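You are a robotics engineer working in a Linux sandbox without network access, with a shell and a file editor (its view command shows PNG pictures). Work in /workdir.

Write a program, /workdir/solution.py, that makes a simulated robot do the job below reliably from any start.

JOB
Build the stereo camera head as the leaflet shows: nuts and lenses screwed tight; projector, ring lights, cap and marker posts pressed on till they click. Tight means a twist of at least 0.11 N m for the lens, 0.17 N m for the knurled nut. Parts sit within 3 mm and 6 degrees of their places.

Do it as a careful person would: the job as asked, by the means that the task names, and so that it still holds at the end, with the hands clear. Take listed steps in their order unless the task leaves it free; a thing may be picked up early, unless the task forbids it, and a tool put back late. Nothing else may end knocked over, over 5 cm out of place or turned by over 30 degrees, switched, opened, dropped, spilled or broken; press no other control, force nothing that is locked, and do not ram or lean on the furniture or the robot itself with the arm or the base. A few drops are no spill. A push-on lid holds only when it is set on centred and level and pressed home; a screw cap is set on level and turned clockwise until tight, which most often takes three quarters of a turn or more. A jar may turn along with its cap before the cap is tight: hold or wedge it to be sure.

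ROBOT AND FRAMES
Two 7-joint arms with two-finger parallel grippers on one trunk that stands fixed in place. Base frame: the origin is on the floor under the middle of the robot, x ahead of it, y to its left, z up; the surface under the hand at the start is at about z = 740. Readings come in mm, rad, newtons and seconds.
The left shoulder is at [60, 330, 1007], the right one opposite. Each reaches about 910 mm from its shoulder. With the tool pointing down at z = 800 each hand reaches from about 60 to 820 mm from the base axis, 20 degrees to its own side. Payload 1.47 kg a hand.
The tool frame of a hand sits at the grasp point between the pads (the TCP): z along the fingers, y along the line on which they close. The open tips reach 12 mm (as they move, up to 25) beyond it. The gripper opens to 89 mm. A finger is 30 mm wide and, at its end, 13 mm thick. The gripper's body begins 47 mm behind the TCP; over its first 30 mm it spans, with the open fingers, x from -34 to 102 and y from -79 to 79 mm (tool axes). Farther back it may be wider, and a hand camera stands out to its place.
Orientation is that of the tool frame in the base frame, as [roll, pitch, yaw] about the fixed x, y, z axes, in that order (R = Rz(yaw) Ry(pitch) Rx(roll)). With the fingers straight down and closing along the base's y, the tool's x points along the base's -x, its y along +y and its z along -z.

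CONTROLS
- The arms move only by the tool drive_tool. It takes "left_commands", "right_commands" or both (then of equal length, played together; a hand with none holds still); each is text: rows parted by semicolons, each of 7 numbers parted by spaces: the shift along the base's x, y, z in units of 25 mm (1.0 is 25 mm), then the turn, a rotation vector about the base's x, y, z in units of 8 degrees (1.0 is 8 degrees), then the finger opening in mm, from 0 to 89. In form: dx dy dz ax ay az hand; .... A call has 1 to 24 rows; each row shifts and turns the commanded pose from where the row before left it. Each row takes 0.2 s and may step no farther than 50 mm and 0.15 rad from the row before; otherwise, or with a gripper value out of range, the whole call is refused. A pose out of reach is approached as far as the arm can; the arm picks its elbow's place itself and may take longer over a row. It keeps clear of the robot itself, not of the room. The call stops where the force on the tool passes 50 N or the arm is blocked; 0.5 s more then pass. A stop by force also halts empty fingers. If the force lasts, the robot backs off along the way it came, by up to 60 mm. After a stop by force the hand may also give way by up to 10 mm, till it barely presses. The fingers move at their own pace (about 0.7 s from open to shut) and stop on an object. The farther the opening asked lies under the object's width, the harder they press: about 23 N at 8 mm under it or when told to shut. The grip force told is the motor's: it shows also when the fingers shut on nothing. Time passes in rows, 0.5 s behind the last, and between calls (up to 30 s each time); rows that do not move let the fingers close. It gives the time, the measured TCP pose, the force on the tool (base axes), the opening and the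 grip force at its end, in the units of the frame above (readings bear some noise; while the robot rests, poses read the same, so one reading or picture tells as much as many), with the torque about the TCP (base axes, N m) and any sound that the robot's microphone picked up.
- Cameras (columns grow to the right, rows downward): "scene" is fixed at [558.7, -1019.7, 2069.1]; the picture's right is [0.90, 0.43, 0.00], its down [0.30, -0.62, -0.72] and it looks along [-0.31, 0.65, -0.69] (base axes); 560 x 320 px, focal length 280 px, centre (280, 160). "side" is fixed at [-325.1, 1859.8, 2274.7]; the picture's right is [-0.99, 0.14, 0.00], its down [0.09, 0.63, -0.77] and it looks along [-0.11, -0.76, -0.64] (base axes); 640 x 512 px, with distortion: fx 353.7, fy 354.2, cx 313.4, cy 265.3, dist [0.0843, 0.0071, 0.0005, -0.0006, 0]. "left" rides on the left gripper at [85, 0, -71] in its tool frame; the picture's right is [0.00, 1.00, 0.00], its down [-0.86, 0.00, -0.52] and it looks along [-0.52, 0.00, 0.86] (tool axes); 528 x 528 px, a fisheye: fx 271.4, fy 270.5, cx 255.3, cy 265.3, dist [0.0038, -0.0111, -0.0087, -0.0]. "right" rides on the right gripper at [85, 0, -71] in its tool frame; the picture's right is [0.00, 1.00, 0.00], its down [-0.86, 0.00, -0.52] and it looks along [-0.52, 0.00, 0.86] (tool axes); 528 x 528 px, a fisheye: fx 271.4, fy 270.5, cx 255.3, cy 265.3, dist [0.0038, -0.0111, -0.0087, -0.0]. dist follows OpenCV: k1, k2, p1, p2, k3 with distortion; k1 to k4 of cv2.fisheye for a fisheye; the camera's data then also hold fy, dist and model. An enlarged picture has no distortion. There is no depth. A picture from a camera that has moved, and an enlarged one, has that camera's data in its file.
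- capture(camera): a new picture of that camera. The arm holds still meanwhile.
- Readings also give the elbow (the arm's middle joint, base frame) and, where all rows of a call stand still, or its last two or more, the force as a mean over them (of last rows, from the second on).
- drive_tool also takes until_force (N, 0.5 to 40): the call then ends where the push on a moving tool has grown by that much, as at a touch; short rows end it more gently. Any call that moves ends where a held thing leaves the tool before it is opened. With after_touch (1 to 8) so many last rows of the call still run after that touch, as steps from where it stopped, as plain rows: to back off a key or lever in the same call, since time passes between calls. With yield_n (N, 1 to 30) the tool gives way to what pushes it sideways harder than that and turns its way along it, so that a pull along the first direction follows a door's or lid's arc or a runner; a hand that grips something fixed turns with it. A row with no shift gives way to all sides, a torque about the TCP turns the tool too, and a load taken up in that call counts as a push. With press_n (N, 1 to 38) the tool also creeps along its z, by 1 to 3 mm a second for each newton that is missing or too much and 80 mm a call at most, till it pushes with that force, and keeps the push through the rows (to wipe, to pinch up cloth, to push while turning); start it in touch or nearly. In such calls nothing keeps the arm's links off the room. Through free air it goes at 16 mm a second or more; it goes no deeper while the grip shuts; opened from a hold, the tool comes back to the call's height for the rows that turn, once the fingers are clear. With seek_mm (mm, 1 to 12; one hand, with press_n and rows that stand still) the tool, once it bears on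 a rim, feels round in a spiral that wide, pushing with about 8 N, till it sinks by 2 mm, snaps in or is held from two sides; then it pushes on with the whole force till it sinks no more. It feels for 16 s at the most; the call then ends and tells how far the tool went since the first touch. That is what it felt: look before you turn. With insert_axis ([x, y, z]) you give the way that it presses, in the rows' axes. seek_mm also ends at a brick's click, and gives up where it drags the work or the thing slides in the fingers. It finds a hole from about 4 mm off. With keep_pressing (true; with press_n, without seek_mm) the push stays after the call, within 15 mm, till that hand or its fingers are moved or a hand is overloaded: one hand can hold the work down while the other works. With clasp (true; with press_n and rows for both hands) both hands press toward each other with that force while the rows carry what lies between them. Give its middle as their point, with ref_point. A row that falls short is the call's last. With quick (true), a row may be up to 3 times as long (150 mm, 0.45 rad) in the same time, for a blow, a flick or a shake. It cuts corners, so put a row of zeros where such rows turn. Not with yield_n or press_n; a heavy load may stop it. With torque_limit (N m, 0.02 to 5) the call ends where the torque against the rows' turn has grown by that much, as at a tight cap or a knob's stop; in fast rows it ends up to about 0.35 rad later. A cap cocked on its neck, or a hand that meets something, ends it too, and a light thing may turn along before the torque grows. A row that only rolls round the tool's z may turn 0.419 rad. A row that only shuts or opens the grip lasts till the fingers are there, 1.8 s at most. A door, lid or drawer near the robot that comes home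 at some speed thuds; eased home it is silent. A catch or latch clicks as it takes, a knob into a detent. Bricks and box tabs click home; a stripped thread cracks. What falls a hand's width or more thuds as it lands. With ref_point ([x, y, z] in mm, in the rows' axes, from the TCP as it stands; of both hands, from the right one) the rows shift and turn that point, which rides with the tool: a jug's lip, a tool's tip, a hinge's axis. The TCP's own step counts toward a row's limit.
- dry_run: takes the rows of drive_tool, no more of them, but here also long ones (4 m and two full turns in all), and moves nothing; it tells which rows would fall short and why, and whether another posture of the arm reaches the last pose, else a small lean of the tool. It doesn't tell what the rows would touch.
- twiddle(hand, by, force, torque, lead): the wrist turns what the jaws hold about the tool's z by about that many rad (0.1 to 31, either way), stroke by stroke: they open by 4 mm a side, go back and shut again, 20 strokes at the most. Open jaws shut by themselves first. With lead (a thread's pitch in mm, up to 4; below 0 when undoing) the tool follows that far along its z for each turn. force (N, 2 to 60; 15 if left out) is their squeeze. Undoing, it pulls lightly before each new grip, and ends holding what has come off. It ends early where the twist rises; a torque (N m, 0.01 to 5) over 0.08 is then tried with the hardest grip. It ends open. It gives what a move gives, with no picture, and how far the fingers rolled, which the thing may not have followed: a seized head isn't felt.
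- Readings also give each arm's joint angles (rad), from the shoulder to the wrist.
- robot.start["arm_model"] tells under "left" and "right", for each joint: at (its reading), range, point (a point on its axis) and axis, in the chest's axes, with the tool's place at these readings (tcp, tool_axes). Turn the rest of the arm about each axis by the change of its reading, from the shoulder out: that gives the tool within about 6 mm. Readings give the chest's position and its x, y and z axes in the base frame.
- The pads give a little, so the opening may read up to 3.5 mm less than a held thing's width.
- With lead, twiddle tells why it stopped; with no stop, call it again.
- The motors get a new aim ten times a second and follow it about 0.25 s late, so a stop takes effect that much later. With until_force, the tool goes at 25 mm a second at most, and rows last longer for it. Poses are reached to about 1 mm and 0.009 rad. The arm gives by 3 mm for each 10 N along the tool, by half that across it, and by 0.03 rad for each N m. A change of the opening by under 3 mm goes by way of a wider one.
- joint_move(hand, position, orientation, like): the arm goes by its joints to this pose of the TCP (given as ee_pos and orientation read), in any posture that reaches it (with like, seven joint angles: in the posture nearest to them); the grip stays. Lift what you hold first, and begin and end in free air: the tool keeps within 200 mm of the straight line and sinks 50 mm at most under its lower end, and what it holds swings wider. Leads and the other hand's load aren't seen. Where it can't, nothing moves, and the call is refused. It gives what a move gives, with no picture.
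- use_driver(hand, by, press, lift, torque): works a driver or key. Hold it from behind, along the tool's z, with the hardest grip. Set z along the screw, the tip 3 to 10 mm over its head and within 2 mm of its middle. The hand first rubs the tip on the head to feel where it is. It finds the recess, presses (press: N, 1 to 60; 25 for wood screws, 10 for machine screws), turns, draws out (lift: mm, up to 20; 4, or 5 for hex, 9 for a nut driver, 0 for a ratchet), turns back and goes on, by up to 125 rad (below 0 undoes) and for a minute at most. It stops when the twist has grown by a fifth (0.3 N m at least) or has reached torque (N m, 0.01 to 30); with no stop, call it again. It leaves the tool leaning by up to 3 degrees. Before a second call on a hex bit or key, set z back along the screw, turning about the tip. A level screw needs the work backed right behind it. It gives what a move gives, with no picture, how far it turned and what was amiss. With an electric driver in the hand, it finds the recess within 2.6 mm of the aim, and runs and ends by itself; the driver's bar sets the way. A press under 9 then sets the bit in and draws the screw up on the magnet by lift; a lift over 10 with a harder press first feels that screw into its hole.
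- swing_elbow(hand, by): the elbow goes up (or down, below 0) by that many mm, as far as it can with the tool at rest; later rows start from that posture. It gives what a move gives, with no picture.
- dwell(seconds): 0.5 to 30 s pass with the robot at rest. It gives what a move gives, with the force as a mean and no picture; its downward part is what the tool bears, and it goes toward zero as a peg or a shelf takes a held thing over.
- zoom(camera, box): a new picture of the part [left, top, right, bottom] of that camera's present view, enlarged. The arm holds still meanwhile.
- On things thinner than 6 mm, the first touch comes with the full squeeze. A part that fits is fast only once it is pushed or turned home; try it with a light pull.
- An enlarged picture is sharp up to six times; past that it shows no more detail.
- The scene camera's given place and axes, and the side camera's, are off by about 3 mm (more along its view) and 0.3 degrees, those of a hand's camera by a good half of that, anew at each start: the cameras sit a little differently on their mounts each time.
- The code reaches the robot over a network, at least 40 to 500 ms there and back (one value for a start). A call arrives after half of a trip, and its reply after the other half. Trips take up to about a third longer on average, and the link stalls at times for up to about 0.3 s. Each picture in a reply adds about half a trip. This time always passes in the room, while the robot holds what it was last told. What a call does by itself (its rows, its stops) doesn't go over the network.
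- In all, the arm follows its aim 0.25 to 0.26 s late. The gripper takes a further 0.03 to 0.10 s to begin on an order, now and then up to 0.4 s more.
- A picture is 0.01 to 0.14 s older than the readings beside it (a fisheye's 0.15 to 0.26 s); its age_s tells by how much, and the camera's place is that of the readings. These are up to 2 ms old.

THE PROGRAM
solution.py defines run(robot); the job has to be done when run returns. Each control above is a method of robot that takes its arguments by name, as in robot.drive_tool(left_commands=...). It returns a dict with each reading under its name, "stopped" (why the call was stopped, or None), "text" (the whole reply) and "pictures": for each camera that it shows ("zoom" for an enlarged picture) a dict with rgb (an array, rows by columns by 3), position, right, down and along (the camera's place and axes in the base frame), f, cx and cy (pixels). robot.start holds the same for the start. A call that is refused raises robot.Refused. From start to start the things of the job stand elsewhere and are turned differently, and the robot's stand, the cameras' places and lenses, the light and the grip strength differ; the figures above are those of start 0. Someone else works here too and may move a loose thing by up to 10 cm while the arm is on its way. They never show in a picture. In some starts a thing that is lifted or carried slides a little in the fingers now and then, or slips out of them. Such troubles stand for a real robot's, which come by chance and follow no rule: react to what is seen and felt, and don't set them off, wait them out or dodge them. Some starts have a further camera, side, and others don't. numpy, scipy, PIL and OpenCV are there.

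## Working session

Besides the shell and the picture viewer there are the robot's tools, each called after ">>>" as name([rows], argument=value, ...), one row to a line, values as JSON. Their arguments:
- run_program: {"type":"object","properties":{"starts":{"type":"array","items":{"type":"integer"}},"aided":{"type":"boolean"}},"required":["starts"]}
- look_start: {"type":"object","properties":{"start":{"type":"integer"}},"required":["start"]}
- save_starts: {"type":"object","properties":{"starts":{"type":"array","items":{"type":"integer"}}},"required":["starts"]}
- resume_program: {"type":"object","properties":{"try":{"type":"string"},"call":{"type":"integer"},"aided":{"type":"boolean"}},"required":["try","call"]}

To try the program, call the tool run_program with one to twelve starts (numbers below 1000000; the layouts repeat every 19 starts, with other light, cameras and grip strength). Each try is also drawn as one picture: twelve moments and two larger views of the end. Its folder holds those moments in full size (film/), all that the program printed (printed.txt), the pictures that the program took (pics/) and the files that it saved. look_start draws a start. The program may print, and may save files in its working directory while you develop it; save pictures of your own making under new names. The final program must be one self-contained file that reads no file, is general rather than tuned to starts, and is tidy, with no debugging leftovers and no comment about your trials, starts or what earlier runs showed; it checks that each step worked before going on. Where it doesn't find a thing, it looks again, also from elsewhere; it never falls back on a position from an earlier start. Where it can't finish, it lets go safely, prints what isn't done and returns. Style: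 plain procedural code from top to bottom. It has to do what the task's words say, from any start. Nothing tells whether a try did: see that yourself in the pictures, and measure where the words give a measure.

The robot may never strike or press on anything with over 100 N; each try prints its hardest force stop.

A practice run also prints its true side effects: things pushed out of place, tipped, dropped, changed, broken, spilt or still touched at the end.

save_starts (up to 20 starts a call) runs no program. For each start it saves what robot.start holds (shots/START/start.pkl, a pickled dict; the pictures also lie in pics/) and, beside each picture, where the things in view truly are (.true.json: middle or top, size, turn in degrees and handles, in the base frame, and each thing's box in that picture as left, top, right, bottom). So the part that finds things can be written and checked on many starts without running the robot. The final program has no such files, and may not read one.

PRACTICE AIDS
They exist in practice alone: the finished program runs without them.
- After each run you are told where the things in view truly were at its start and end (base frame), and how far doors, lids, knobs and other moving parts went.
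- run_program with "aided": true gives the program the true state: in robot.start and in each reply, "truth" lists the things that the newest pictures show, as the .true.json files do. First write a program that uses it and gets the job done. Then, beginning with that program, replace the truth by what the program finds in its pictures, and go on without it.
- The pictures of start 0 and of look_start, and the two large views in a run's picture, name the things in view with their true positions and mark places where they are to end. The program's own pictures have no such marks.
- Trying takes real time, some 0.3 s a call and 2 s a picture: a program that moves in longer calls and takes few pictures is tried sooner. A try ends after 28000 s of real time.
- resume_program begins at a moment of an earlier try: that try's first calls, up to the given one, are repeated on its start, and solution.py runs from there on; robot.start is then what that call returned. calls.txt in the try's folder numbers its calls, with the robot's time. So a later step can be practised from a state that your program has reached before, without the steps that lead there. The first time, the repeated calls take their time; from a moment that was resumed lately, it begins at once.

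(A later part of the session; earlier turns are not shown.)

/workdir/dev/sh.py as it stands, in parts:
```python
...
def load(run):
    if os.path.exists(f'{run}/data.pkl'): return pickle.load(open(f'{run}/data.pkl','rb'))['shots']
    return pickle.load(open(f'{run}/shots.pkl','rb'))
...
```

```bash
cd /workdir; cat dev/diag.py; cat dev/exp2.py; cat dev/L.sh; ls dev; ls runs
```

```text
# ---- development only: logging against the truth
import pickle, time, traceback
LOG, REPLIES, TRUTH = [], [], {}
_N = {"stereo head body": "body", "dot projector": "projector", "diffuser cap": "cap", "knurled nut": "nut"}
np.set_printoptions(precision=1, suppress=True, linewidth=200)
def log(*a):
    LOG.append(f"{len(REPLIES):4d} {state.reading.get('clock', 0):5.0f} " + " ".join(str(x) for x in a))
    with open("log.txt", "a") as f: f.write(LOG[-1] + "\n")
def true_of(name, point):
    c = [t for t in state.reading.get("truth") or [] if _N.get(t["name"], t["name"]) == name]
    if not c: return "-"
    t = min(c, key=lambda t: np.linalg.norm(np.subtract(t["centre"], point)))
    return f"true-est {np.subtract(t['centre'], point)} yaw {t['yaw']} tilt {t['tilt']}"
def wrap(name, after=None, before=None):
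    inner = globals()[name]
    def outer(*a, **k):
        b = before(*a, **k) if before else None
        r = inner(*a, **k)
        if after: after(r, b, *a, **k)
        return r
    globals()[name] = outer
def _call(r, b, control, **k):
    pics = {c: {x: y for x, y in p.items() if x != "rgb"} for c, p in r.get("pictures", {}).items()}
    REPLIES.append((control, k, dict(r, pictures=pics)))
    extra = {x: str(v)[:70] for x, v in r.items() if v is not None and not x.startswith(("stopped in", "left_", "right_", "chest", "text", "pictures", "clock", "truth", "left joints", "right joints"))}
    if "stopped" in extra: extra["stopped"] = str(r["stopped"]).split("): ")[-1].split(";")[0][:60]
    h = "left" if "left_commands" in k or k.get("hand") == "left" else "right"
    if extra and control != "zoom": log("   ", control[:5], {x: v for x, v in k.items() if "commands" not in x and x != "hand"}, extra, r[h + "_ee_pos"], "F", r[h + "_contact_force"], "gap", r[h + "_finger_gap"])
wrap("call", _call)
SCORE = [0]
def _bf(r, b, *a, **k): SCORE[0] = round(float(r[1]), 2)
wrap("best_fit", _bf)
def _lk(r, b, *a, **k): SCORE[0] = round(float(r), 2)
wrap("likeness", _lk)
wrap("install", None, lambda name, spot: STEP.__setitem__(0, name) or log("==", name, spot))
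wrap("take_stock", lambda r, b, *a: log("stock", [(t.name[:4], t.pose[:2, 3].round().astype(int).tolist(), round(tilt(t.pose))) for t in state.things] if len(state.built) else len(state.things), "body", state.body[:3, 3], round(heading(state.body), 1)))
wrap("calibrate", lambda r, b, *a: log("cameras", [twist_to(np.eye(4), h.camera_error) * [1, 1, 1, 57.3, 57.3, 57.3] for h in state.hands.values()]))
wrap("plan_move", lambda r, b, *a, **k: log("plan", r and (r.hand, round(r.cost), tuple(map(float, r.grip.family)), "tilt", round(tilt(r.thing.pose)), round(tilt(r.target)), "at", r.thing.pose[:3, 3], "yaw", round(yaw_of(r.thing.pose @ r.grip.pose)), "->", round(yaw_of(r.target @ r.grip.pose)), r.opening, r.release)))
wrap("measure_thing", lambda r, b, hand, t: log("  thing", SCORE[0], "moved", t.pose[:3, 3] - b[:3, 3], true_of(t.name, middle_of(KINDS[t.name], t.pose))), lambda hand, t: t.pose)
wrap("measure_body", lambda r, b, v, f: log("  body", SCORE[0], "moved", state.body[:3, 3] - b[:3, 3], round(heading(state.body), 2), true_of("body", state.body[:3, 3] + UP * 27)), lambda v, f: state.body)
def _ml(r, b, hand, v):
    l = state.hands[hand].load; d = tool_pose(hand) @ b
    log("  load", SCORE[0], "slid", held_pose(hand)[:3, 3] - d[:3, 3], np.degrees(turn_between(d, held_pose(hand))), true_of(l.thing.name, middle_of(KINDS[l.thing.name], held_pose(hand))))
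wrap("measure_load", _ml, lambda hand, v: state.hands[hand].load.hold)
wrap("aim_at_seat", lambda r, b, hand, name, spot, turned: log("  seat", SCORE[0], "shift", (r - seat_of(name, spot))[:2, 3]))
HOME = [None]
def _rel(hand): return held_pose(hand)[:3, 3] - HOME[0][:3, 3]
def _drive(r, b, hand, *p, **k):
    if HOME[0] is not None and state.hands[hand].load: log("     rel", _rel(hand), round(tilt(held_pose(hand)), 1), "stop" if r else "", {x: v for x, v in k.items() if x in ("until_force", "press_n")})
wrap("drive", _drive)
def _home(hand, home, *a): HOME[0] = home
def _done(tag):
    def f(r, b, *a): HOME[0] = None; log("  " + tag, r)
    return f
wrap("enter", _done("entered"), _home)
wrap("push_home", _done("pushed"), _home)
wrap("park", lambda r, b, hand: b[0] or abs(b[1]) < 1.5 and abs(joints_of(hand)[0]) < 0.8 or log("  parked", hand, "J1", b[1], "->", joints_of(hand)[:3]), lambda hand: (state.hands[hand].parked, joints_of(hand)[0]))
wrap("look_on_seat", lambda r, b, *a: log("  on seat?", r))
CASES = []
def _truths(name): return [(t["centre"], t["tilt"]) for t in state.reading.get("truth") or [] if _N.get(t["name"], t["name"]) == name]
def _case(what, name, search, feet):
    CASES.append(dict(what=what, name=name, call=len(REPLIES), count=len(search.views), area=search.area, feet=feet, things=[(x.name, x.pose) for x in state.things], body=state.body, fixtures=[("leaflet" if f is LEAFLET else "rack", p) for f, p in state.fixtures], errors={k: a.camera_error for k, a in state.hands.items()}, built=list(state.built)))
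    pickle.dump(CASES, open("cases.pkl", "wb"))
def _hunt(r, b, name, search, feet):
    _case("hunt", name, search, feet)
    if search.area[1] - search.area[0] > 50: log("  hunt", name, np.array(search.area), [(round(float(s), 2), middle_of(KINDS[name], p).round().astype(int).tolist(), round(tilt(p))) for s, p in r[:5]], "truth", _truths(name), "cpu", round(time.process_time() - b))
wrap("hunt", _hunt, lambda *a: time.process_time())
wrap("best_pose", lambda r, b, name, search: log("  examined", name, round(float(r[0]), 2), middle_of(KINDS[name], r[1]), "tilt", round(tilt(r[1])), true_of(name, middle_of(KINDS[name], r[1])), "cpu", round(time.process_time() - b)), lambda *a: time.process_time())
wrap("drag", lambda r, b, t: log("  dragged", b[:3, 3], t.pose[:3, 3], _truths(t.name)), lambda t: t.pose)
wrap("set_down", lambda r, b, hand, place, opening: log("  set down", place[:3, 3], round(tilt(place))))
wrap("note_fixtures", lambda r, b, s: b or log("  leaflet", [(p[:2, 3], round(heading(p))) for f, p in state.fixtures if f is LEAFLET]), lambda s: len(state.fixtures))
STEP = [None]
def _bo():
    HOME[0] = None
    log("!! back off", traceback.format_exc().strip().split("\n")[-1][19:], "score", SCORE[0], [(t["centre"], t["tilt"]) for t in state.reading.get("truth") or [] if _N.get(t["name"], t["name"]) == STEP[0]])
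wrap("back_off", None, _bo)
wrap("screw_tight", lambda r, b, *a: log("  tight", r, "calls", len(REPLIES) - b), lambda *a: len(REPLIES))
wrap("inspect", lambda r, b, v, t, spot: log("  inspect", SCORE[0], "height", r and round(r, 1), "off", (t.pose - seat_of(t.name, spot))[:2, 3], true_of(t.name, middle_of(KINDS[t.name], t.pose))))
wrap("pull_plate_closer", lambda r, b, t: log("  raked", t.pose[:3, 3] - b[:3, 3], round(heading(t.pose) - heading(b), 1)), lambda t: t.pose)
_run = run
def run(robot):
    t0 = time.process_time()
    try:
        _run(robot)
        T = [t for c in ("scene",) for t in robot.capture(camera=c).get("truth") or []]
        log("truth", [(t["name"][:9], t["centre"], t["yaw"], t["tilt"]) for t in T])
    finally:
        log("end", "built", len(state.built), "cpu", round(time.process_time() - t0))
        pickle.dump((dict(robot.start, pictures={c: {x: y for x, y in p.items() if x != "rgb"} for c, p in robot.start["pictures"].items()}), REPLIES), open("replies.pkl", "wb"))

# ---- development only: drops on purpose, to practise the recovery
ARMED, DROPPED, CHANCE = [None], set(), [None]
_play0, _fetch0 = play, fetch
def fetch(name, spot):
    plan = _fetch0(name, spot)
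    step = len(state.built)
    if CHANCE[0] is None: CHANCE[0] = np.random.default_rng(int(abs(state.body[1, 3]) * 1000) + 1)
    if step not in DROPPED and step in WANTED[0]:
        DROPPED.add(step); ARMED[0] = CHANCE[0].uniform(0.15, 1.0)
    return plan
def play(hand, rows, goal, **options):
    arm = state.hands[hand]
    if ARMED[0] and arm.load and not options and apart(arm.aim, goal) > 20:
        k = min(int(ARMED[0] * len(rows)), len(rows) - 1); ARMED[0] = None
        rows = list(rows[:k + 2])[:200]
        for i in range(k, len(rows)): rows[i] = " ".join(rows[i].split()[:6] + [str(min(gap_of(hand) + 14, 89))])
        rows += [row((0, 0, 0), (0, 0, 0), min(gap_of(hand) + 14, 89))] * 3 + [row((0, 0, 0), (0, 0, 0), arm.opening)] * 3
        load, arm.load = arm.load, None
        _play0(hand, rows, goal)
        arm.aim, arm.landings = tool_pose(hand), 1
        load.thing.pose = tool_pose(hand) @ load.hold
        call("dwell", seconds=2)
        log("DROP", load.thing.name, load.thing.pose[:3, 3])
        raise Trouble(f"the {load.thing.name} was dropped on purpose")
    return _play0(hand, rows, goal, **options)
WANTED = [None]
_run1 = _run
def _run(robot):
    WANTED[0] = range(0, 6) if int(robot.start["left_ee_pos"][0] * 10) % 3 else (3, 6, 7, 8, 9, 11, 12)
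    log("wanted", WANTED[0])
    _run1(robot)
#!/bin/sh
# compact log: L.sh RUN FROMCALL TOCALL
awk -v a=${2:-0} -v b=${3:-9999} '$1>=a && $1<=b' /workdir/runs/$1/log.txt | grep -v "changed by as much as was asked" | sed -e "s/array(//g; s/'until_force'/uf/; s/'stopped': //; s/, 'insert_axis': \[0, 0, -1\]//; s/the left tool went since the first touch/went/; s/the right tool went since the first touch/went/; s/true-est/E/; s/  */ /g" | cut -c1-${4:-170}
L.sh
a_v1.py
a_v2.py
a_v3.py
an1.py
b_v1.py
b_v2.py
b_v3.py
base.py
cases.py
collect.py
det.pkl
det.py
det2.py
diag.py
exp1.py
exp2.py
fit_body.py
fit_parts.py
geo.py
hunt.pkl
hunt1.py
last.py
layouts.pkl
mfit.py
off.py
rep.py
sh.py
t1.py
t10.py
t11.py
t12.py
t13.py
t14.py
t15.py
t16.py
t17.py
t18.py
t19.py
t2.py
t20.py
t21.py
t22.py
t23.py
t3.py
t30.py
t31.py
t4.py
t5.py
t6.py
t7.py
t8.py
t9.py
tile.py
z1.py
z2.py
z3.py
z4.py
z5.py
003_start0
004_start0
005_start0
006_start0
007_start0
008_start0
009_start0
010_start0
011_start0
012_start0
013_start0
014_start0
015_start0
016_start0
017_start0
018_start1
018_start2
018_start3
019_start10
019_start11
019_start12
019_start13
019_start14
019_start15
019_start4
019_start5
019_start6
019_start7
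019_start8
019_start9
020_start0
021_start17
021_start4
022_start0
023_start114
023_start115
023_start116
023_start117
023_start119
023_start121
023_start122
023_start124
023_start126
023_start130
023_start131
023_start132
024_start114
024_start117
024_start124
025_start153
025_start154
025_start157
025_start162
```

```bash
cd /workdir; dev/L.sh 025_start157 0 999 230 | grep -v " rel \| body 0\| seat " | head -70; cat dev/t31.py
```

```text
 0 0 wanted range(0, 6)
 3 12 == projector (0, 0)
 15 24 leaflet [([755.8, -19.3]), 9)]
 30 79 cameras [[1. , 1.5, 0.2, 0. , 0. , 0. ]), [ 1.1, -0.7, -2.5, 0. , -0.1, 0. ])]
 30 79 stock 14 body [495.1 90.2 740. ] 0.1
 30 79 plan ('left', 1, (90.0, 0.0, 0.0, 1.0), 'tilt', 0, 0, 'at', [450.3, 379.5, 740. ]), 'yaw', 155, '->', 90, 52, 52)
 35 106 thing 0.79 moved [ 0. -0.7 0. ] E [0.7 0.2 0. ] yaw -25.0 tilt 0
 37 108 thing 0.81 moved [ 0. 0.5 -0. ] E [ 0.7 -0.3 0. ] yaw -25.0 tilt 0
 43 121 DROP projector [474.7 217.7 804.2]
 43 121 !! back off the projector was dropped on purpose score 0.81 [([456.0, 276.0, 753.0], 90)]
 64 168 examined ring light 0.69 [379.6 315.5 747. ] tilt 0 E [ 0.4 -0.5 -0. ] yaw 78.0 tilt 0 cpu 2
 71 185 hunt projector [325. 625. 68. 368.] [(0.76, [455, 276, 754], 91), (0.76, [455, 276, 754], 91), (0.76, [455, 276, 754], 91), (0.59, [458, 277, 750], 90), (0.52, [456, 276, 754], 90)] truth [([456.0, 276.0, 753.0], 90)] cpu 
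 78 221 examined projector 0.59 [455.8 276.2 754. ] tilt 92 E [ 0.2 -0.2 -1. ] yaw 105.0 tilt 90 cpu 8
 78 221 stock 14 body [495.2 90.7 740. ] 0.1
 78 221 plan ('left', 185, (90.0, -90.0, 11.0, 1.0), 'tilt', 92, 90, 'at', [466.1, 253.5, 754.9]), 'yaw', 114, '->', 135, 43, 52)
 80 235 thing 0.85 moved [ 0. 0.4 -0.2] E [ 0.5 -0.5 -1. ] yaw 105.0 tilt 90
 82 238 thing 0.85 moved [-0.3 0.2 -0.1] E [ 0.7 -0.8 -0.9] yaw 105.0 tilt 90
 91 252 set down [572.5 293.2 752.5] 90
 97 262 examined projector 0.63 [555.8 310.7 754.1] tilt 92 E [ 0.2 -0.7 -1.1] yaw 135.0 tilt 90 cpu 6
 97 262 plan ('left', 55, (90.0, -37.5, 6.0, 1.0), 'tilt', 92, 0, 'at', [573.4, 293. , 755. ]), 'yaw', 135, '->', 135, 52, 52)
 100 282 thing 0.89 moved [-0.1 0.1 -0. ] E [ 0.3 -0.8 0. ] yaw 135.0 tilt 90
 102 284 thing 0.82 moved [ 0.2 -0.1 0.4] E [-0. -0.6 0.7] yaw 135.0 tilt 90
 107 295 drive {} {'left hand out of reach, approached as far as the arm can': 'row 12 (row 12: joint 6 at its end (1 is at the shoulder); short by 3.'} [561.3, 303.4, 793.7] F [0.5, -0.2, -0.8] gap 36.2
 107 295 !! back off the arm does not reach that far score 0.82 [([553.0, 312.0, 782.0], 8)]
 109 300 drive {uf: 3} {'the arm was blocked (hand on something outside)', 'the left wrist leant on something, up to 55 N': '', 'hardest press of base, trunk or arm so far': '55 N', 'stops so far': '1'} [545.4, 322.4, 792.6] F [0.
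 110 301 drive {} {'the left wrist leant on something, up to 12 N': '', 'hardest press of base, trunk or arm so far': '55 N', 'stops so far': '1'} [545.5, 322.5, 792.7] F [-0.3, 0.2, 0.4] gap 48.2
 111 302 drive {} {'the left wrist leant on something, up to 12 N': '', 'hardest press of base, trunk or arm so far': '55 N', 'stops so far': '1'} [545.5, 321.7, 822.2] F [0.1, 0.9, 1.0] gap 48.2
 112 303 drive {} {'hardest press of base, trunk or arm so far': '55 N', 'stops so far': '1'} [545.1, 322.3, 854.4] F [0.9, -0.5, -0.8] gap 48.2
 113 310 drive {} {'hardest press of base, trunk or arm so far': '55 N', 'stops so far': '1'} [332.0, 213.9, 1095.6] F [0.8, -0.5, -0.5] gap 88.7
 114 311 drive {} {'hardest press of base, trunk or arm so far': '55 N', 'stops so far': '1'} [314.8, 204.7, 1118.5] F [0.0, -0.8, 0.3] gap 88.7
 115 314 drive {} {'hardest press of base, trunk or arm so far': '55 N', 'stops so far': '1'} [314.2, -205.6, 1122.1] F [0.1, -0.2, -0.2] gap 88.8
 120 317 drive {} {'left hand out of reach, approached as far as the arm can': 'row 5 (row 5: joint 5, 6 at its end (1 is at the shoulder); short by 1', 'hardest press of base, trunk or arm so far': '55 N', 'stops so far': '1'} [4
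 121 323 drive {} {'hardest press of base, trunk or arm so far': '55 N', 'stops so far': '1'} [341.6, 292.9, 1046.7] F [0.3, -0.6, 1.7] gap 88.7
 122 324 drive {} {'left hand out of reach, approached as far as the arm can': 'row 2 (row 2: joint 5, 7 at its end (1 is at the shoulder); short by 6', 'hardest press of base, trunk or arm so far': '55 N', 'stops so far': '1'} [3
 122 324 parked left J1 -2.712 -> [-0.422, -0.187, 0.461]
 123 325 drive {} {'left hand out of reach, approached as far as the arm can': 'row 1 (row 1: joint 5, 7 at its end (1 is at the shoulder); short by 2', 'hardest press of base, trunk or arm so far': '55 N', 'stops so far': '1'} [3
 124 328 drive {} {'hardest press of base, trunk or arm so far': '55 N', 'stops so far': '1'} [574.3, -205.3, 1120.8] F [1.4, 0.4, 0.8] gap 88.8
 129 347 drive {} {'hardest press of base, trunk or arm so far': '55 N', 'stops so far': '1'} [378.6, -350.6, 1001.3] F [0.4, -0.3, -0.2] gap 88.8
 130 350 drive {} {'hardest press of base, trunk or arm so far': '55 N', 'stops so far': '1'} [381.3, 173.2, 866.1] F [-0.7, 0.3, -0.1] gap 88.7
 132 353 drive {} {'hardest press of base, trunk or arm so far': '55 N', 'stops so far': '1'} [442.8, 152.6, 884.1] F [0.3, -0.3, -0.5] gap 88.7
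 134 356 drive {} {'hardest press of base, trunk or arm so far': '55 N', 'stops so far': '1'} [485.4, 139.7, 898.5] F [0.5, -0.6, -0.4] gap 88.7
 135 356 examined face plate 0.92 [618.5 89.4 744. ] tilt 0 E [-0.5 -0.4 -0. ] yaw -96.0 tilt 0 cpu 92
 136 391 drive {} {'left hand out of reach, approached as far as the arm can': 'row 21 (row 21: joint 1, 5, 7 at its end (1 is at the shoulder); short', 'hardest press of base, trunk or arm so far': '55 N', 'stops so far': '1'} [5
 137 392 drive {} {'left hand out of reach, approached as far as the arm can': 'row 1 (row 1: joint 1, 5, 7 at its end (1 is at the shoulder); short b', 'hardest press of base, trunk or arm so far': '55 N', 'stops so far': '1'} [5
 138 394 drive {} {'left hand out of reach, approached as far as the arm can': 'row 4 (row 4: joint 5, 7 at its end (1 is at the shoulder); short by 3', 'hardest press of base, trunk or arm so far': '55 N', 'stops so far': '1'} [4
 139 401 joint {'position': [477.5, 327.5, 921.7], 'orientation': [-3.131, 0.004, 0.148], 'like': [0, -0.3, 0, 2.2, 0, 1.2, -3.074]} {'hardest press of base, trunk or arm so far': '55 N', 'stops so far': '1'} [477.5, 327.4, 922.0]
 139 401 parked left J1 -3.049 -> [-2.068, -1.932, 0.902]
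 140 405 drive {} {'hardest press of base, trunk or arm so far': '55 N', 'stops so far': '1'} [700.0, 353.0, 935.5] F [0.2, -0.3, 0.2] gap 88.7
 142 409 drive {} {'hardest press of base, trunk or arm so far': '55 N', 'stops so far': '1'} [701.2, 355.3, 934.7] F [0.4, -0.5, -0.2] gap 88.7
 143 412 drive {} {'hardest press of base, trunk or arm so far': '55 N', 'stops so far': '1'} [380.0, 349.0, 999.5] F [-0.4, 0.4, -0.1] gap 88.7
 144 414 joint {'position': [380.0, 349.0, 999.5], 'orientation': [-3.138, 0.002, -1.925], 'like': [0, -0.3, 0, 2.2, 0, 1.2, -3.028]} {'hardest press of base, trunk or arm so far': '55 N', 'stops so far': '1'} [379.8, 349.2, 1000.
 144 414 parked left J1 -2.545 -> [-0.754, -0.656, 0.555]
 145 418 drive {} {'hardest press of base, trunk or arm so far': '55 N', 'stops so far': '1'} [702.1, 354.5, 934.7] F [0.1, 0.0, 0.4] gap 88.7
 147 422 drive {} {'hardest press of base, trunk or arm so far': '55 N', 'stops so far': '1'} [697.3, 355.4, 935.7] F [0.3, -0.4, 0.1] gap 88.7
 148 422 hunt camera module [549. 849. 205. 505.] [(0.65, [700, 354, 760], 0), (0.35, [643, 208, 767], 90), (0.35, [643, 211, 758], 178), (0.32, [648, 214, 770], 178), (0.29, [645, 213, 763], 161)] truth [([700.0, 353.0, 761.0], 0
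 149 443 drive {} {'hardest press of base, trunk or arm so far': '55 N', 'stops so far': '1'} [707.3, 372.9, 885.1] F [0.1, 1.6, -0.2] gap 88.7
 150 445 drive {} {'hardest press of base, trunk or arm so far': '55 N', 'stops so far': '1'} [708.3, 374.3, 880.5] F [0.5, 0.1, 0.4] gap 88.7
 152 448 drive {} {'hardest press of base, trunk or arm so far': '55 N', 'stops so far': '1'} [678.3, 357.4, 880.9] F [0.1, 0.4, 0.4] gap 88.7
 154 452 drive {} {'hardest press of base, trunk or arm so far': '55 N', 'stops so far': '1'} [700.9, 330.1, 880.9] F [0.8, -1.2, -0.3] gap 88.7
 155 452 examined camera module 0.65 [699.8 353.7 761. ] tilt 0 E [ 0.2 -0.7 -0. ] yaw -113.0 tilt 0 cpu 5
 156 463 drive {} {'hardest press of base, trunk or arm so far': '55 N', 'stops so far': '1'} [587.7, 293.4, 931.0] F [-0.1, -0.3, 0.5] gap 88.7
 157 465 drive {} {'hardest press of base, trunk or arm so far': '55 N', 'stops so far': '1'} [573.5, 289.6, 938.2] F [-0.2, 0.0, -0.2] gap 88.7
 159 469 drive {} {'hardest press of base, trunk or arm so far': '55 N', 'stops so far': '1'} [576.2, 291.4, 936.4] F [0.3, 0.3, 0.3] gap 88.7
 161 472 drive {} {'hardest press of base, trunk or arm so far': '55 N', 'stops so far': '1'} [573.7, 294.0, 936.6] F [1.4, -0.7, 0.6] gap 88.7
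 162 472 hunt projector [424. 724. 143. 443.] [(0.81, [567, 296, 754], 92), (0.77, [567, 296, 754], 94), (0.62, [567, 296, 753], 93), (0.59, [567, 296, 756], 94), (0.58, [566, 297, 754], 86)] truth [([566.0, 296.0, 753.0], 90)] cp
 163 499 drive {} {'hardest press of base, trunk or arm so far': '55 N', 'stops so far': '1'} [576.8, 313.4, 879.0] F [0.2, -0.4, -0.5] gap 88.7
 164 500 drive {} {'hardest press of base, trunk or arm so far': '55 N', 'stops so far': '1'} [576.5, 315.2, 874.7] F [-0.2, 0.3, 0.1] gap 88.7
 166 504 drive {} {'hardest press of base, trunk or arm so far': '55 N', 'stops so far': '1'} [543.8, 300.6, 874.0] F [-0.1, 0.0, -0.2] gap 88.7
 168 508 drive {} {'hardest press of base, trunk or arm so far': '55 N', 'stops so far': '1'} [563.1, 272.2, 874.0] F [0.5, 0.7, -0.2] gap 88.7
 169 508 examined projector 0.7 [566.7 296.1 754. ] tilt 93 E [-0.7 -0.1 -1. ] yaw 134.0 tilt 90 cpu 6
exec(open('/workdir/dev/off.py').read())
start,R=pickle.load(open('/workdir/runs/023_start130/replies.pkl','rb'))
m=start['arm_model']['left']
print(m.keys() if isinstance(m,dict) else type(m))
print(str(m)[:1800])
rows=[]
for d in glob.glob('/workdir/runs/02[34]_start*'):
    start,R=pickle.load(open(d+'/replies.pkl','rb')); state.reading={'chest position':[0,0,1007.]}
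    for c,a,r in R:
        for h in SIDE:
            if h+'_commands' in a and h+'_joint angles' in r:
                T=pose(r[h+'_ee_pos'],Rotation.from_euler('xyz',r[h+'_orientation']).as_matrix())
                to=(shoulder_of(h)-apply(T,(0,0,-247)))*(1,1,0); to/=np.linalg.norm(to)
                rows.append((np.degrees(np.arcsin(T[:3,2]@to)),spare_reach(h,T),T[2,3]-740,r[h+'_joint angles'][5],r[h+'_elbow'][2]))
rows=np.array(rows); rows=rows[rows[:,2]<150]
for lo,hi in ((-70,-40),(-40,-20),(-20,-5),(-5,5),(5,20),(20,40),(40,70)):
    for a,b in ((0,60),(60,200),(200,500)):
        k=(rows[:,0]>lo)&(rows[:,0]<=hi)&(rows[:,1]>a)&(rows[:,1]<=b)
        if k.any(): print((lo,hi),(a,b),k.sum(),'J6',np.percentile(rows[k,3],[0,50,100]),'elbow min',rows[k,4].min())
```

```bash
cd /workdir; python3 -c "
import pickle,numpy as np
s,R=pickle.load(open('runs/025_start157/replies.pkl','rb'))
import pprint
pprint.pprint(s['arm_model'])
for i,(c,k,r) in enumerate(R):
    if c!='zoom': print(i,c,[ (h,np.round(r[h+'_ee_pos']).astype(int).tolist(),np.round(r[h+'_joint angles'],2).tolist(), round(r[h+'_elbow'][2])) for h in ('left','right') if h+'_commands' in k or k.get('hand')==h], str(r['stopped'])[:40] if r['stopped'] else '')
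" | cut -c1-190 | head -150
```

```text
{'left': {'at': [-1.2432, -0.19094, 0.88087, 2.09335, 0.15882, 1.176, 2.70858],
          'axis': [[0.0, 0.0, -1.0],
                   [-0.9468, 0.3218, 0.0],
                   [0.061, 0.1796, -0.9818],
                   [-0.3589, 0.9218, 0.1463],
                   [-0.8375, -0.3873, 0.3855],
                   [-0.4196, 0.9077, 0.0003],
                   [0.0009, 0.0001, 1.0]],
          'point': [[60.0, 330.0, 0.0],
                    [60.0, 330.0, 0.0],
                    [42.1, 277.4, 287.7],
                    [91.0, 295.4, 294.0],
                    [409.8, 429.3, 232.6],
                    [409.8, 429.3, 232.6],
                    [478.7, 461.1, 135.5]],
          'range': [[-3.05433, 3.05433],
                    [-2.02458, 2.05949],
                    [-3.05433, 3.05433],
                    [-0.05236, 3.15905],
                    [-3.05433, 3.05433],
                    [-1.65806, 3.10669],
                    [-3.05433, 3.05433]],
          'slides': [False, False, False, False, False, False, False],
          'tcp': [478.6, 461.1, -14.3],
          'tool_axes': [[-1.0, 0.0, 0.0009],
                        [0.0, 1.0, -0.0001],
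                        [-0.0009, -0.0001, -1.0]]},
 'right': {'at': [0.44628,
                  0.13858,
                  0.25639,
                  1.61373,
                  -0.03683,
                  1.3933,
                  -2.43421],
           'axis': [[0.0, 0.0, 1.0],
                    [-0.4316, 0.9021, 0.0],
                    [0.1246, 0.0596, 0.9904],
                    [-0.644, 0.7643, 0.035],
                    [0.7488, 0.639, -0.176],
                    [-0.6493, 0.7605, -0.0012],
                    [0.0012, -0.0005, -1.0]],
           'point': [[60.0, -330.0, 0.0],
                     [60.0, -330.0, 0.0],
                     [96.5, -312.5, 290.2],
                     [136.1, -278.8, 283.2],
                     [404.8, -53.2, 299.2],
                     [404.8, -53.2, 299.2],
                     [462.7, -3.9, 202.2]],
           'range': [[-3.05433, 3.05433],
                     [-2.02458, 2.05949],
                     [-3.05433, 3.05433],
                     [-0.05236, 3.15905],
                     [-3.05433, 3.05433],
                     [-1.65806, 3.10669],
                     [-3.05433, 3.05433]],
           'slides': [False, False, False, False, False, False, False],
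           'tcp': [462.9, -4.0, 52.4],
           'tool_axes': [[-1.0, 0.0007, -0.0012],
                         [0.0007, 1.0, -0.0005],
                         [0.0012, -0.0005, -1.0]]}}
0 drive_tool [('left', [416, 392, 998], [-0.61, -0.42, 0.39, 2.33, 0.16, 1.2, -0.37], 1294)] 
1 drive_tool [('left', [380, 351, 1000], [-0.21, -0.54, 0.12, 2.44, 0.07, 1.24, -2.05], 1284)] 
2 drive_tool [('right', [379, -350, 1000], [0.04, -0.54, -0.09, 2.44, -0.04, 1.24, -1.94], 1285)] 
3 drive_tool [('left', [315, 204, 1120], [0.15, -0.65, 0.2, 2.16, 0.12, 1.62, -2.57], 1270)] 
4 drive_tool [('right', [315, -204, 1121], [0.39, -0.63, 0.05, 2.15, 0.02, 1.62, -2.45], 1275)] 
9 drive_tool [('left', [575, 206, 1121], [0.11, 0.22, 0.15, 1.33, -0.03, 1.6, -2.62], 1281)] 
10 drive_tool [('right', [576, -206, 1120], [0.31, 0.21, -0.09, 1.34, 0.02, 1.59, -2.66], 1282)] 
15 drive_tool [('right', [380, -350, 999], [0.12, -0.54, -0.15, 2.44, -0.09, 1.24, -1.9], 1284)] 
16 drive_tool [('left', [528, 140, 907], [0.21, 0.18, 0.19, 2.0, -0.04, 0.97, -1.97], 1287)] 
18 drive_tool [('left', [452, 127, 908], [0.32, -0.02, 0.16, 2.24, 0.0, 0.92, 0.09], 1300)] 
20 drive_tool [('left', [496, 63, 908], [0.44, 0.2, 0.12, 1.97, -0.03, 0.97, 2.2], 1284)] 
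22 drive_tool [('left', [392, 317, 990], [0.41, -0.51, -0.31, 2.43, -0.17, 1.21, -1.33], 1288)] 
23 drive_tool [('left', [380, 349, 999], [0.45, -0.6, -0.42, 2.44, -0.24, 1.27, -1.75], 1278)] 
24 drive_tool [('right', [536, 47, 908], [0.52, 0.53, 0.2, 1.5, -0.11, 1.13, -1.92], 1234)] 
26 drive_tool [('right', [459, 42, 908], [0.78, 0.3, -0.04, 1.83, 0.02, 1.01, 0.08], 1268)] 
28 drive_tool [('right', [486, 115, 908], [1.05, 0.56, -0.33, 1.46, 0.19, 1.14, 2.04], 1231)] 
30 drive_tool [('right', [385, -332, 996], [0.86, -0.7, -0.69, 2.42, -0.44, 1.33, -1.38], 1259)] 
31 drive_tool [('right', [381, -349, 1001], [0.86, -0.74, -0.71, 2.41, -0.47, 1.37, -1.52], 1248)] 
32 joint_move [('right', [381, -349, 1001], [0.24, -0.55, -0.25, 2.43, -0.14, 1.25, -1.85], 1281)] 
33 drive_tool [('left', [450, 380, 843], [0.24, -0.05, -0.37, 2.49, -0.03, 0.7, -0.54], 1305)] 
35 drive_tool [('left', [450, 378, 817], [0.24, 0.01, -0.36, 2.51, 0.01, 0.62, -0.55], 1299)] 
37 drive_tool [('left', [450, 379, 786], [0.23, 0.11, -0.35, 2.53, 0.08, 0.52, -0.61], 1292)] 
38 drive_tool [('left', [450, 379, 781], [0.23, 0.12, -0.35, 2.53, 0.09, 0.5, -0.61], 1288)] 
39 drive_tool [('left', [450, 379, 782], [0.23, 0.12, -0.35, 2.53, 0.09, 0.51, -0.62], 1292)] 
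40 drive_tool [('left', [450, 380, 847], [0.23, -0.06, -0.36, 2.49, -0.03, 0.72, -0.53], 1302)] 
41 drive_tool [('left', [475, 218, 846], [0.42, 0.05, -0.15, 2.36, 0.01, 0.73, -0.8], 1296)] 
42 dwell [] 
43 drive_tool [('left', [474, 218, 877], [0.42, -0.01, -0.15, 2.33, -0.0, 0.82, -0.79], 1301)] 
44 drive_tool [('left', [475, 218, 891], [0.41, -0.04, -0.15, 2.31, -0.01, 0.86, -0.79], 1299)] 
45 drive_tool [('left', [316, 205, 1120], [0.78, -0.65, -0.21, 2.15, -0.13, 1.62, -2.27], 1272)] 
46 drive_tool [('right', [315, -205, 1119], [0.61, -0.64, -0.1, 2.16, -0.06, 1.62, -2.35], 1273)] 
51 drive_tool [('left', [575, 206, 1120], [0.65, 0.24, -0.5, 1.34, 0.11, 1.6, -2.72], 1278)] 
52 drive_tool [('right', [574, -205, 1120], [0.5, 0.22, -0.32, 1.34, 0.07, 1.6, -2.68], 1282)] 
57 drive_tool [('right', [378, -351, 1001], [0.3, -0.57, -0.3, 2.44, -0.17, 1.26, -1.82], 1280)] 
58 drive_tool [('left', [389, 337, 866], [0.51, -0.37, -0.55, 2.68, -0.26, 0.8, -1.78], 1299)] 
60 drive_tool [('left', [358, 323, 866], [0.18, -0.45, -0.17, 2.78, -0.1, 0.81, -0.12], 1294)] 
62 drive_tool [('left', [377, 295, 866], [-0.09, -0.37, 0.2, 2.71, 0.1, 0.79, 1.56], 1300)] 
64 drive_tool [('left', [462, 227, 926], [0.33, -0.13, -0.08, 2.31, -0.01, 0.96, -1.4], 1306)] 
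65 drive_tool [('left', [476, 216, 936], [0.36, -0.09, -0.09, 2.24, -0.01, 1.0, -1.91], 1302)] 
67 drive_tool [('left', [478, 218, 936], [0.28, -0.08, -0.01, 2.22, -0.0, 1.0, -0.18], 1304)] 
69 drive_tool [('left', [476, 221, 937], [0.19, -0.1, 0.07, 2.24, 0.0, 1.0, 1.56], 1303)] 
71 drive_tool [('left', [468, 293, 876], [0.24, -0.07, -0.14, 2.4, -0.01, 0.81, -1.83], 1303)] 
72 drive_tool [('left', [468, 296, 874], [0.24, -0.07, -0.15, 2.4, -0.01, 0.8, -1.96], 1303)] 
74 drive_tool [('left', [434, 283, 874], [0.23, -0.18, -0.1, 2.52, -0.03, 0.8, -0.16], 1307)] 
76 drive_tool [('left', [453, 253, 873], [0.13, -0.09, 0.07, 2.44, 0.01, 0.8, 1.62], 1306)] 
78 drive_tool [('left', [460, 267, 822], [0.15, 0.03, -0.0, 2.48, 0.06, 0.62, -1.05], 1297)] 
80 drive_tool [('left', [460, 268, 797], [0.15, 0.1, -0.0, 2.5, 0.05, 0.54, -1.02], 1293)] 
82 drive_tool [('left', [459, 268, 774], [0.15, 0.16, -0.0, 2.51, 0.05, 0.45, -1.03], 1290)] 
83 drive_tool [('left', [460, 268, 771], [0.15, 0.17, -0.0, 2.51, 0.05, 0.44, -1.03], 1289)] 
84 drive_tool [('left', [461, 268, 771], [0.15, 0.17, 0.0, 2.51, 0.05, 0.45, -1.04], 1289)] 
85 drive_tool [('left', [460, 267, 827], [0.15, 0.01, -0.0, 2.49, 0.04, 0.62, -1.02], 1298)] 
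86 drive_tool [('left', [562, 303, 826], [0.12, 0.3, -0.07, 2.09, 0.03, 0.74, -0.75], 1273)] 
87 drive_tool [('left', [563, 303, 788], [0.11, 0.38, -0.06, 2.1, 0.04, 0.66, -0.75], 1261)] 
88 drive_tool [('left', [563, 303, 772], [0.11, 0.42, -0.06, 2.11, 0.04, 0.62, -0.75], 1252)] stopped in row 11 (left hand): the force
89 drive_tool [('left', [563, 303, 772], [0.11, 0.42, -0.06, 2.11, 0.04, 0.62, -0.75], 1252)] 
90 drive_tool [('left', [563, 303, 802], [0.11, 0.35, -0.06, 2.1, 0.03, 0.69, -0.75], 1265)] 
91 drive_tool [('left', [565, 331, 875], [-0.09, 0.22, 0.09, 2.04, -0.03, 0.88, -1.95], 1280)] 
93 drive_tool [('left', [533, 315, 874], [0.07, 0.13, -0.04, 2.17, 0.01, 0.84, -0.19], 1291)] 
95 drive_tool [('left', [555, 288, 874], [0.23, 0.2, -0.15, 2.08, 0.04, 0.87, 1.59], 1284)] 
97 drive_tool [('left', [549, 316, 827], [-1.37, 0.96, 1.17, 2.1, -3.08, -0.2, 1.8], 1161)] 
98 drive_tool [('left', [549, 318, 824], [-1.37, 1.05, 1.16, 2.04, -3.08, -0.29, 1.68], 1133)] 
100 drive_tool [('left', [548, 317, 798], [-1.38, 1.17, 1.12, 2.04, -3.08, -0.24, 1.56], 1100)] 
102 drive_tool [('left', [548, 317, 770], [-1.4, 1.3, 1.08, 2.01, -3.08, -0.22, 1.42], 1061)] 
103 drive_tool [('left', [548, 318, 766], [-1.4, 1.31, 1.08, 2.02, -3.08, -0.21, 1.41], 1058)] 
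104 drive_tool [('left', [548, 317, 766], [-1.4, 1.31, 1.08, 2.02, -3.08, -0.21, 1.41], 1058)] 
105 drive_tool [('left', [548, 318, 795], [-1.42, 1.23, 1.11, 2.05, -3.02, -0.23, 1.42], 1084)] 
106 drive_tool [('left', [561, 303, 794], [0.28, 1.39, -0.64, 0.5, -2.78, -1.62, 2.36], 1017)] 
107 drive_tool [('left', [544, 322, 792], [-0.72, 0.98, 0.19, 2.19, -1.38, -1.14, -0.07], 1128)] 
108 drive_tool [('left', [545, 322, 793], [-0.72, 0.98, 0.19, 2.19, -1.38, -1.14, -0.08], 1127)] stopped in row 4 (left hand): the arm wa
109 drive_tool [('left', [546, 322, 793], [-0.72, 0.98, 0.19, 2.18, -1.38, -1.14, -0.08], 1127)] 
110 drive_tool [('left', [546, 322, 822], [-0.73, 0.88, 0.2, 2.23, -1.39, -1.14, -0.02], 1153)] 
111 drive_tool [('left', [545, 322, 854], [-0.74, 0.78, 0.2, 2.27, -1.4, -1.13, 0.05], 1179)] 
112 drive_tool [('left', [332, 214, 1096], [0.08, -0.05, 0.25, 1.74, -3.06, -1.52, 0.75], 1304)] 
113 drive_tool [('left', [315, 205, 1118], [-0.19, -0.16, 0.55, 1.75, -3.06, -1.52, 0.61], 1302)] 
114 drive_tool [('right', [314, -206, 1122], [0.67, -0.64, -0.14, 2.15, -0.08, 1.63, -2.32], 1274)] 
119 drive_tool [('left', [459, 205, 1118], [-2.71, -0.39, 2.93, 1.1, -3.06, -1.65, 0.51], 1259)] 
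120 drive_tool [('left', [342, 293, 1047], [-0.89, -0.24, 0.84, 1.98, -2.96, -1.34, -3.04], 1299)] 
121 drive_tool [('left', [336, 296, 1043], [-0.42, -0.19, 0.46, 2.0, -3.06, -1.31, -3.06], 1307)] 
122 drive_tool [('left', [340, 291, 1046], [-0.42, -0.17, 0.48, 1.98, -3.06, -1.32, -3.06], 1304)] 
123 drive_tool [('right', [574, -205, 1121], [0.55, 0.23, -0.38, 1.33, 0.08, 1.6, -2.7], 1280)] 
128 drive_tool [('right', [379, -351, 1001], [0.36, -0.58, -0.35, 2.44, -0.2, 1.26, -1.8], 1276)] 
129 drive_tool [('left', [381, 173, 866], [-1.78, -0.49, 1.96, 2.07, -2.58, -0.96, -2.65], 1256)] 
131 drive_tool [('left', [443, 153, 884], [-1.87, -0.81, 1.83, 1.8, -2.3, -1.23, -1.82], 1201)] 
133 drive_tool [('left', [485, 140, 898], [-1.97, -1.09, 1.67, 1.57, -2.06, -1.48, -0.69], 1137)] 
135 drive_tool [('left', [573, 331, 902], [-3.06, -0.77, 2.97, 1.13, -3.02, -1.26, -3.06], 1184)] 
136 drive_tool [('left', [573, 330, 902], [-3.05, -0.77, 2.96, 1.13, -3.02, -1.26, -3.06], 1184)] 
137 drive_tool [('left', [478, 328, 922], [-2.94, -0.38, 2.88, 1.69, -3.04, -1.09, -3.07], 1262)] 
138 joint_move [('left', [478, 327, 922], [-2.07, -1.93, 0.9, 2.16, 1.52, 2.31, -0.83], 938)] 
139 drive_tool [('left', [700, 353, 936], [-2.54, -1.48, 1.18, 1.16, 1.64, 1.97, -2.45], 1057)] 
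141 drive_tool [('left', [701, 355, 935], [-2.54, -1.45, 1.21, 1.15, 1.61, 1.95, -0.71], 1059)] 
```

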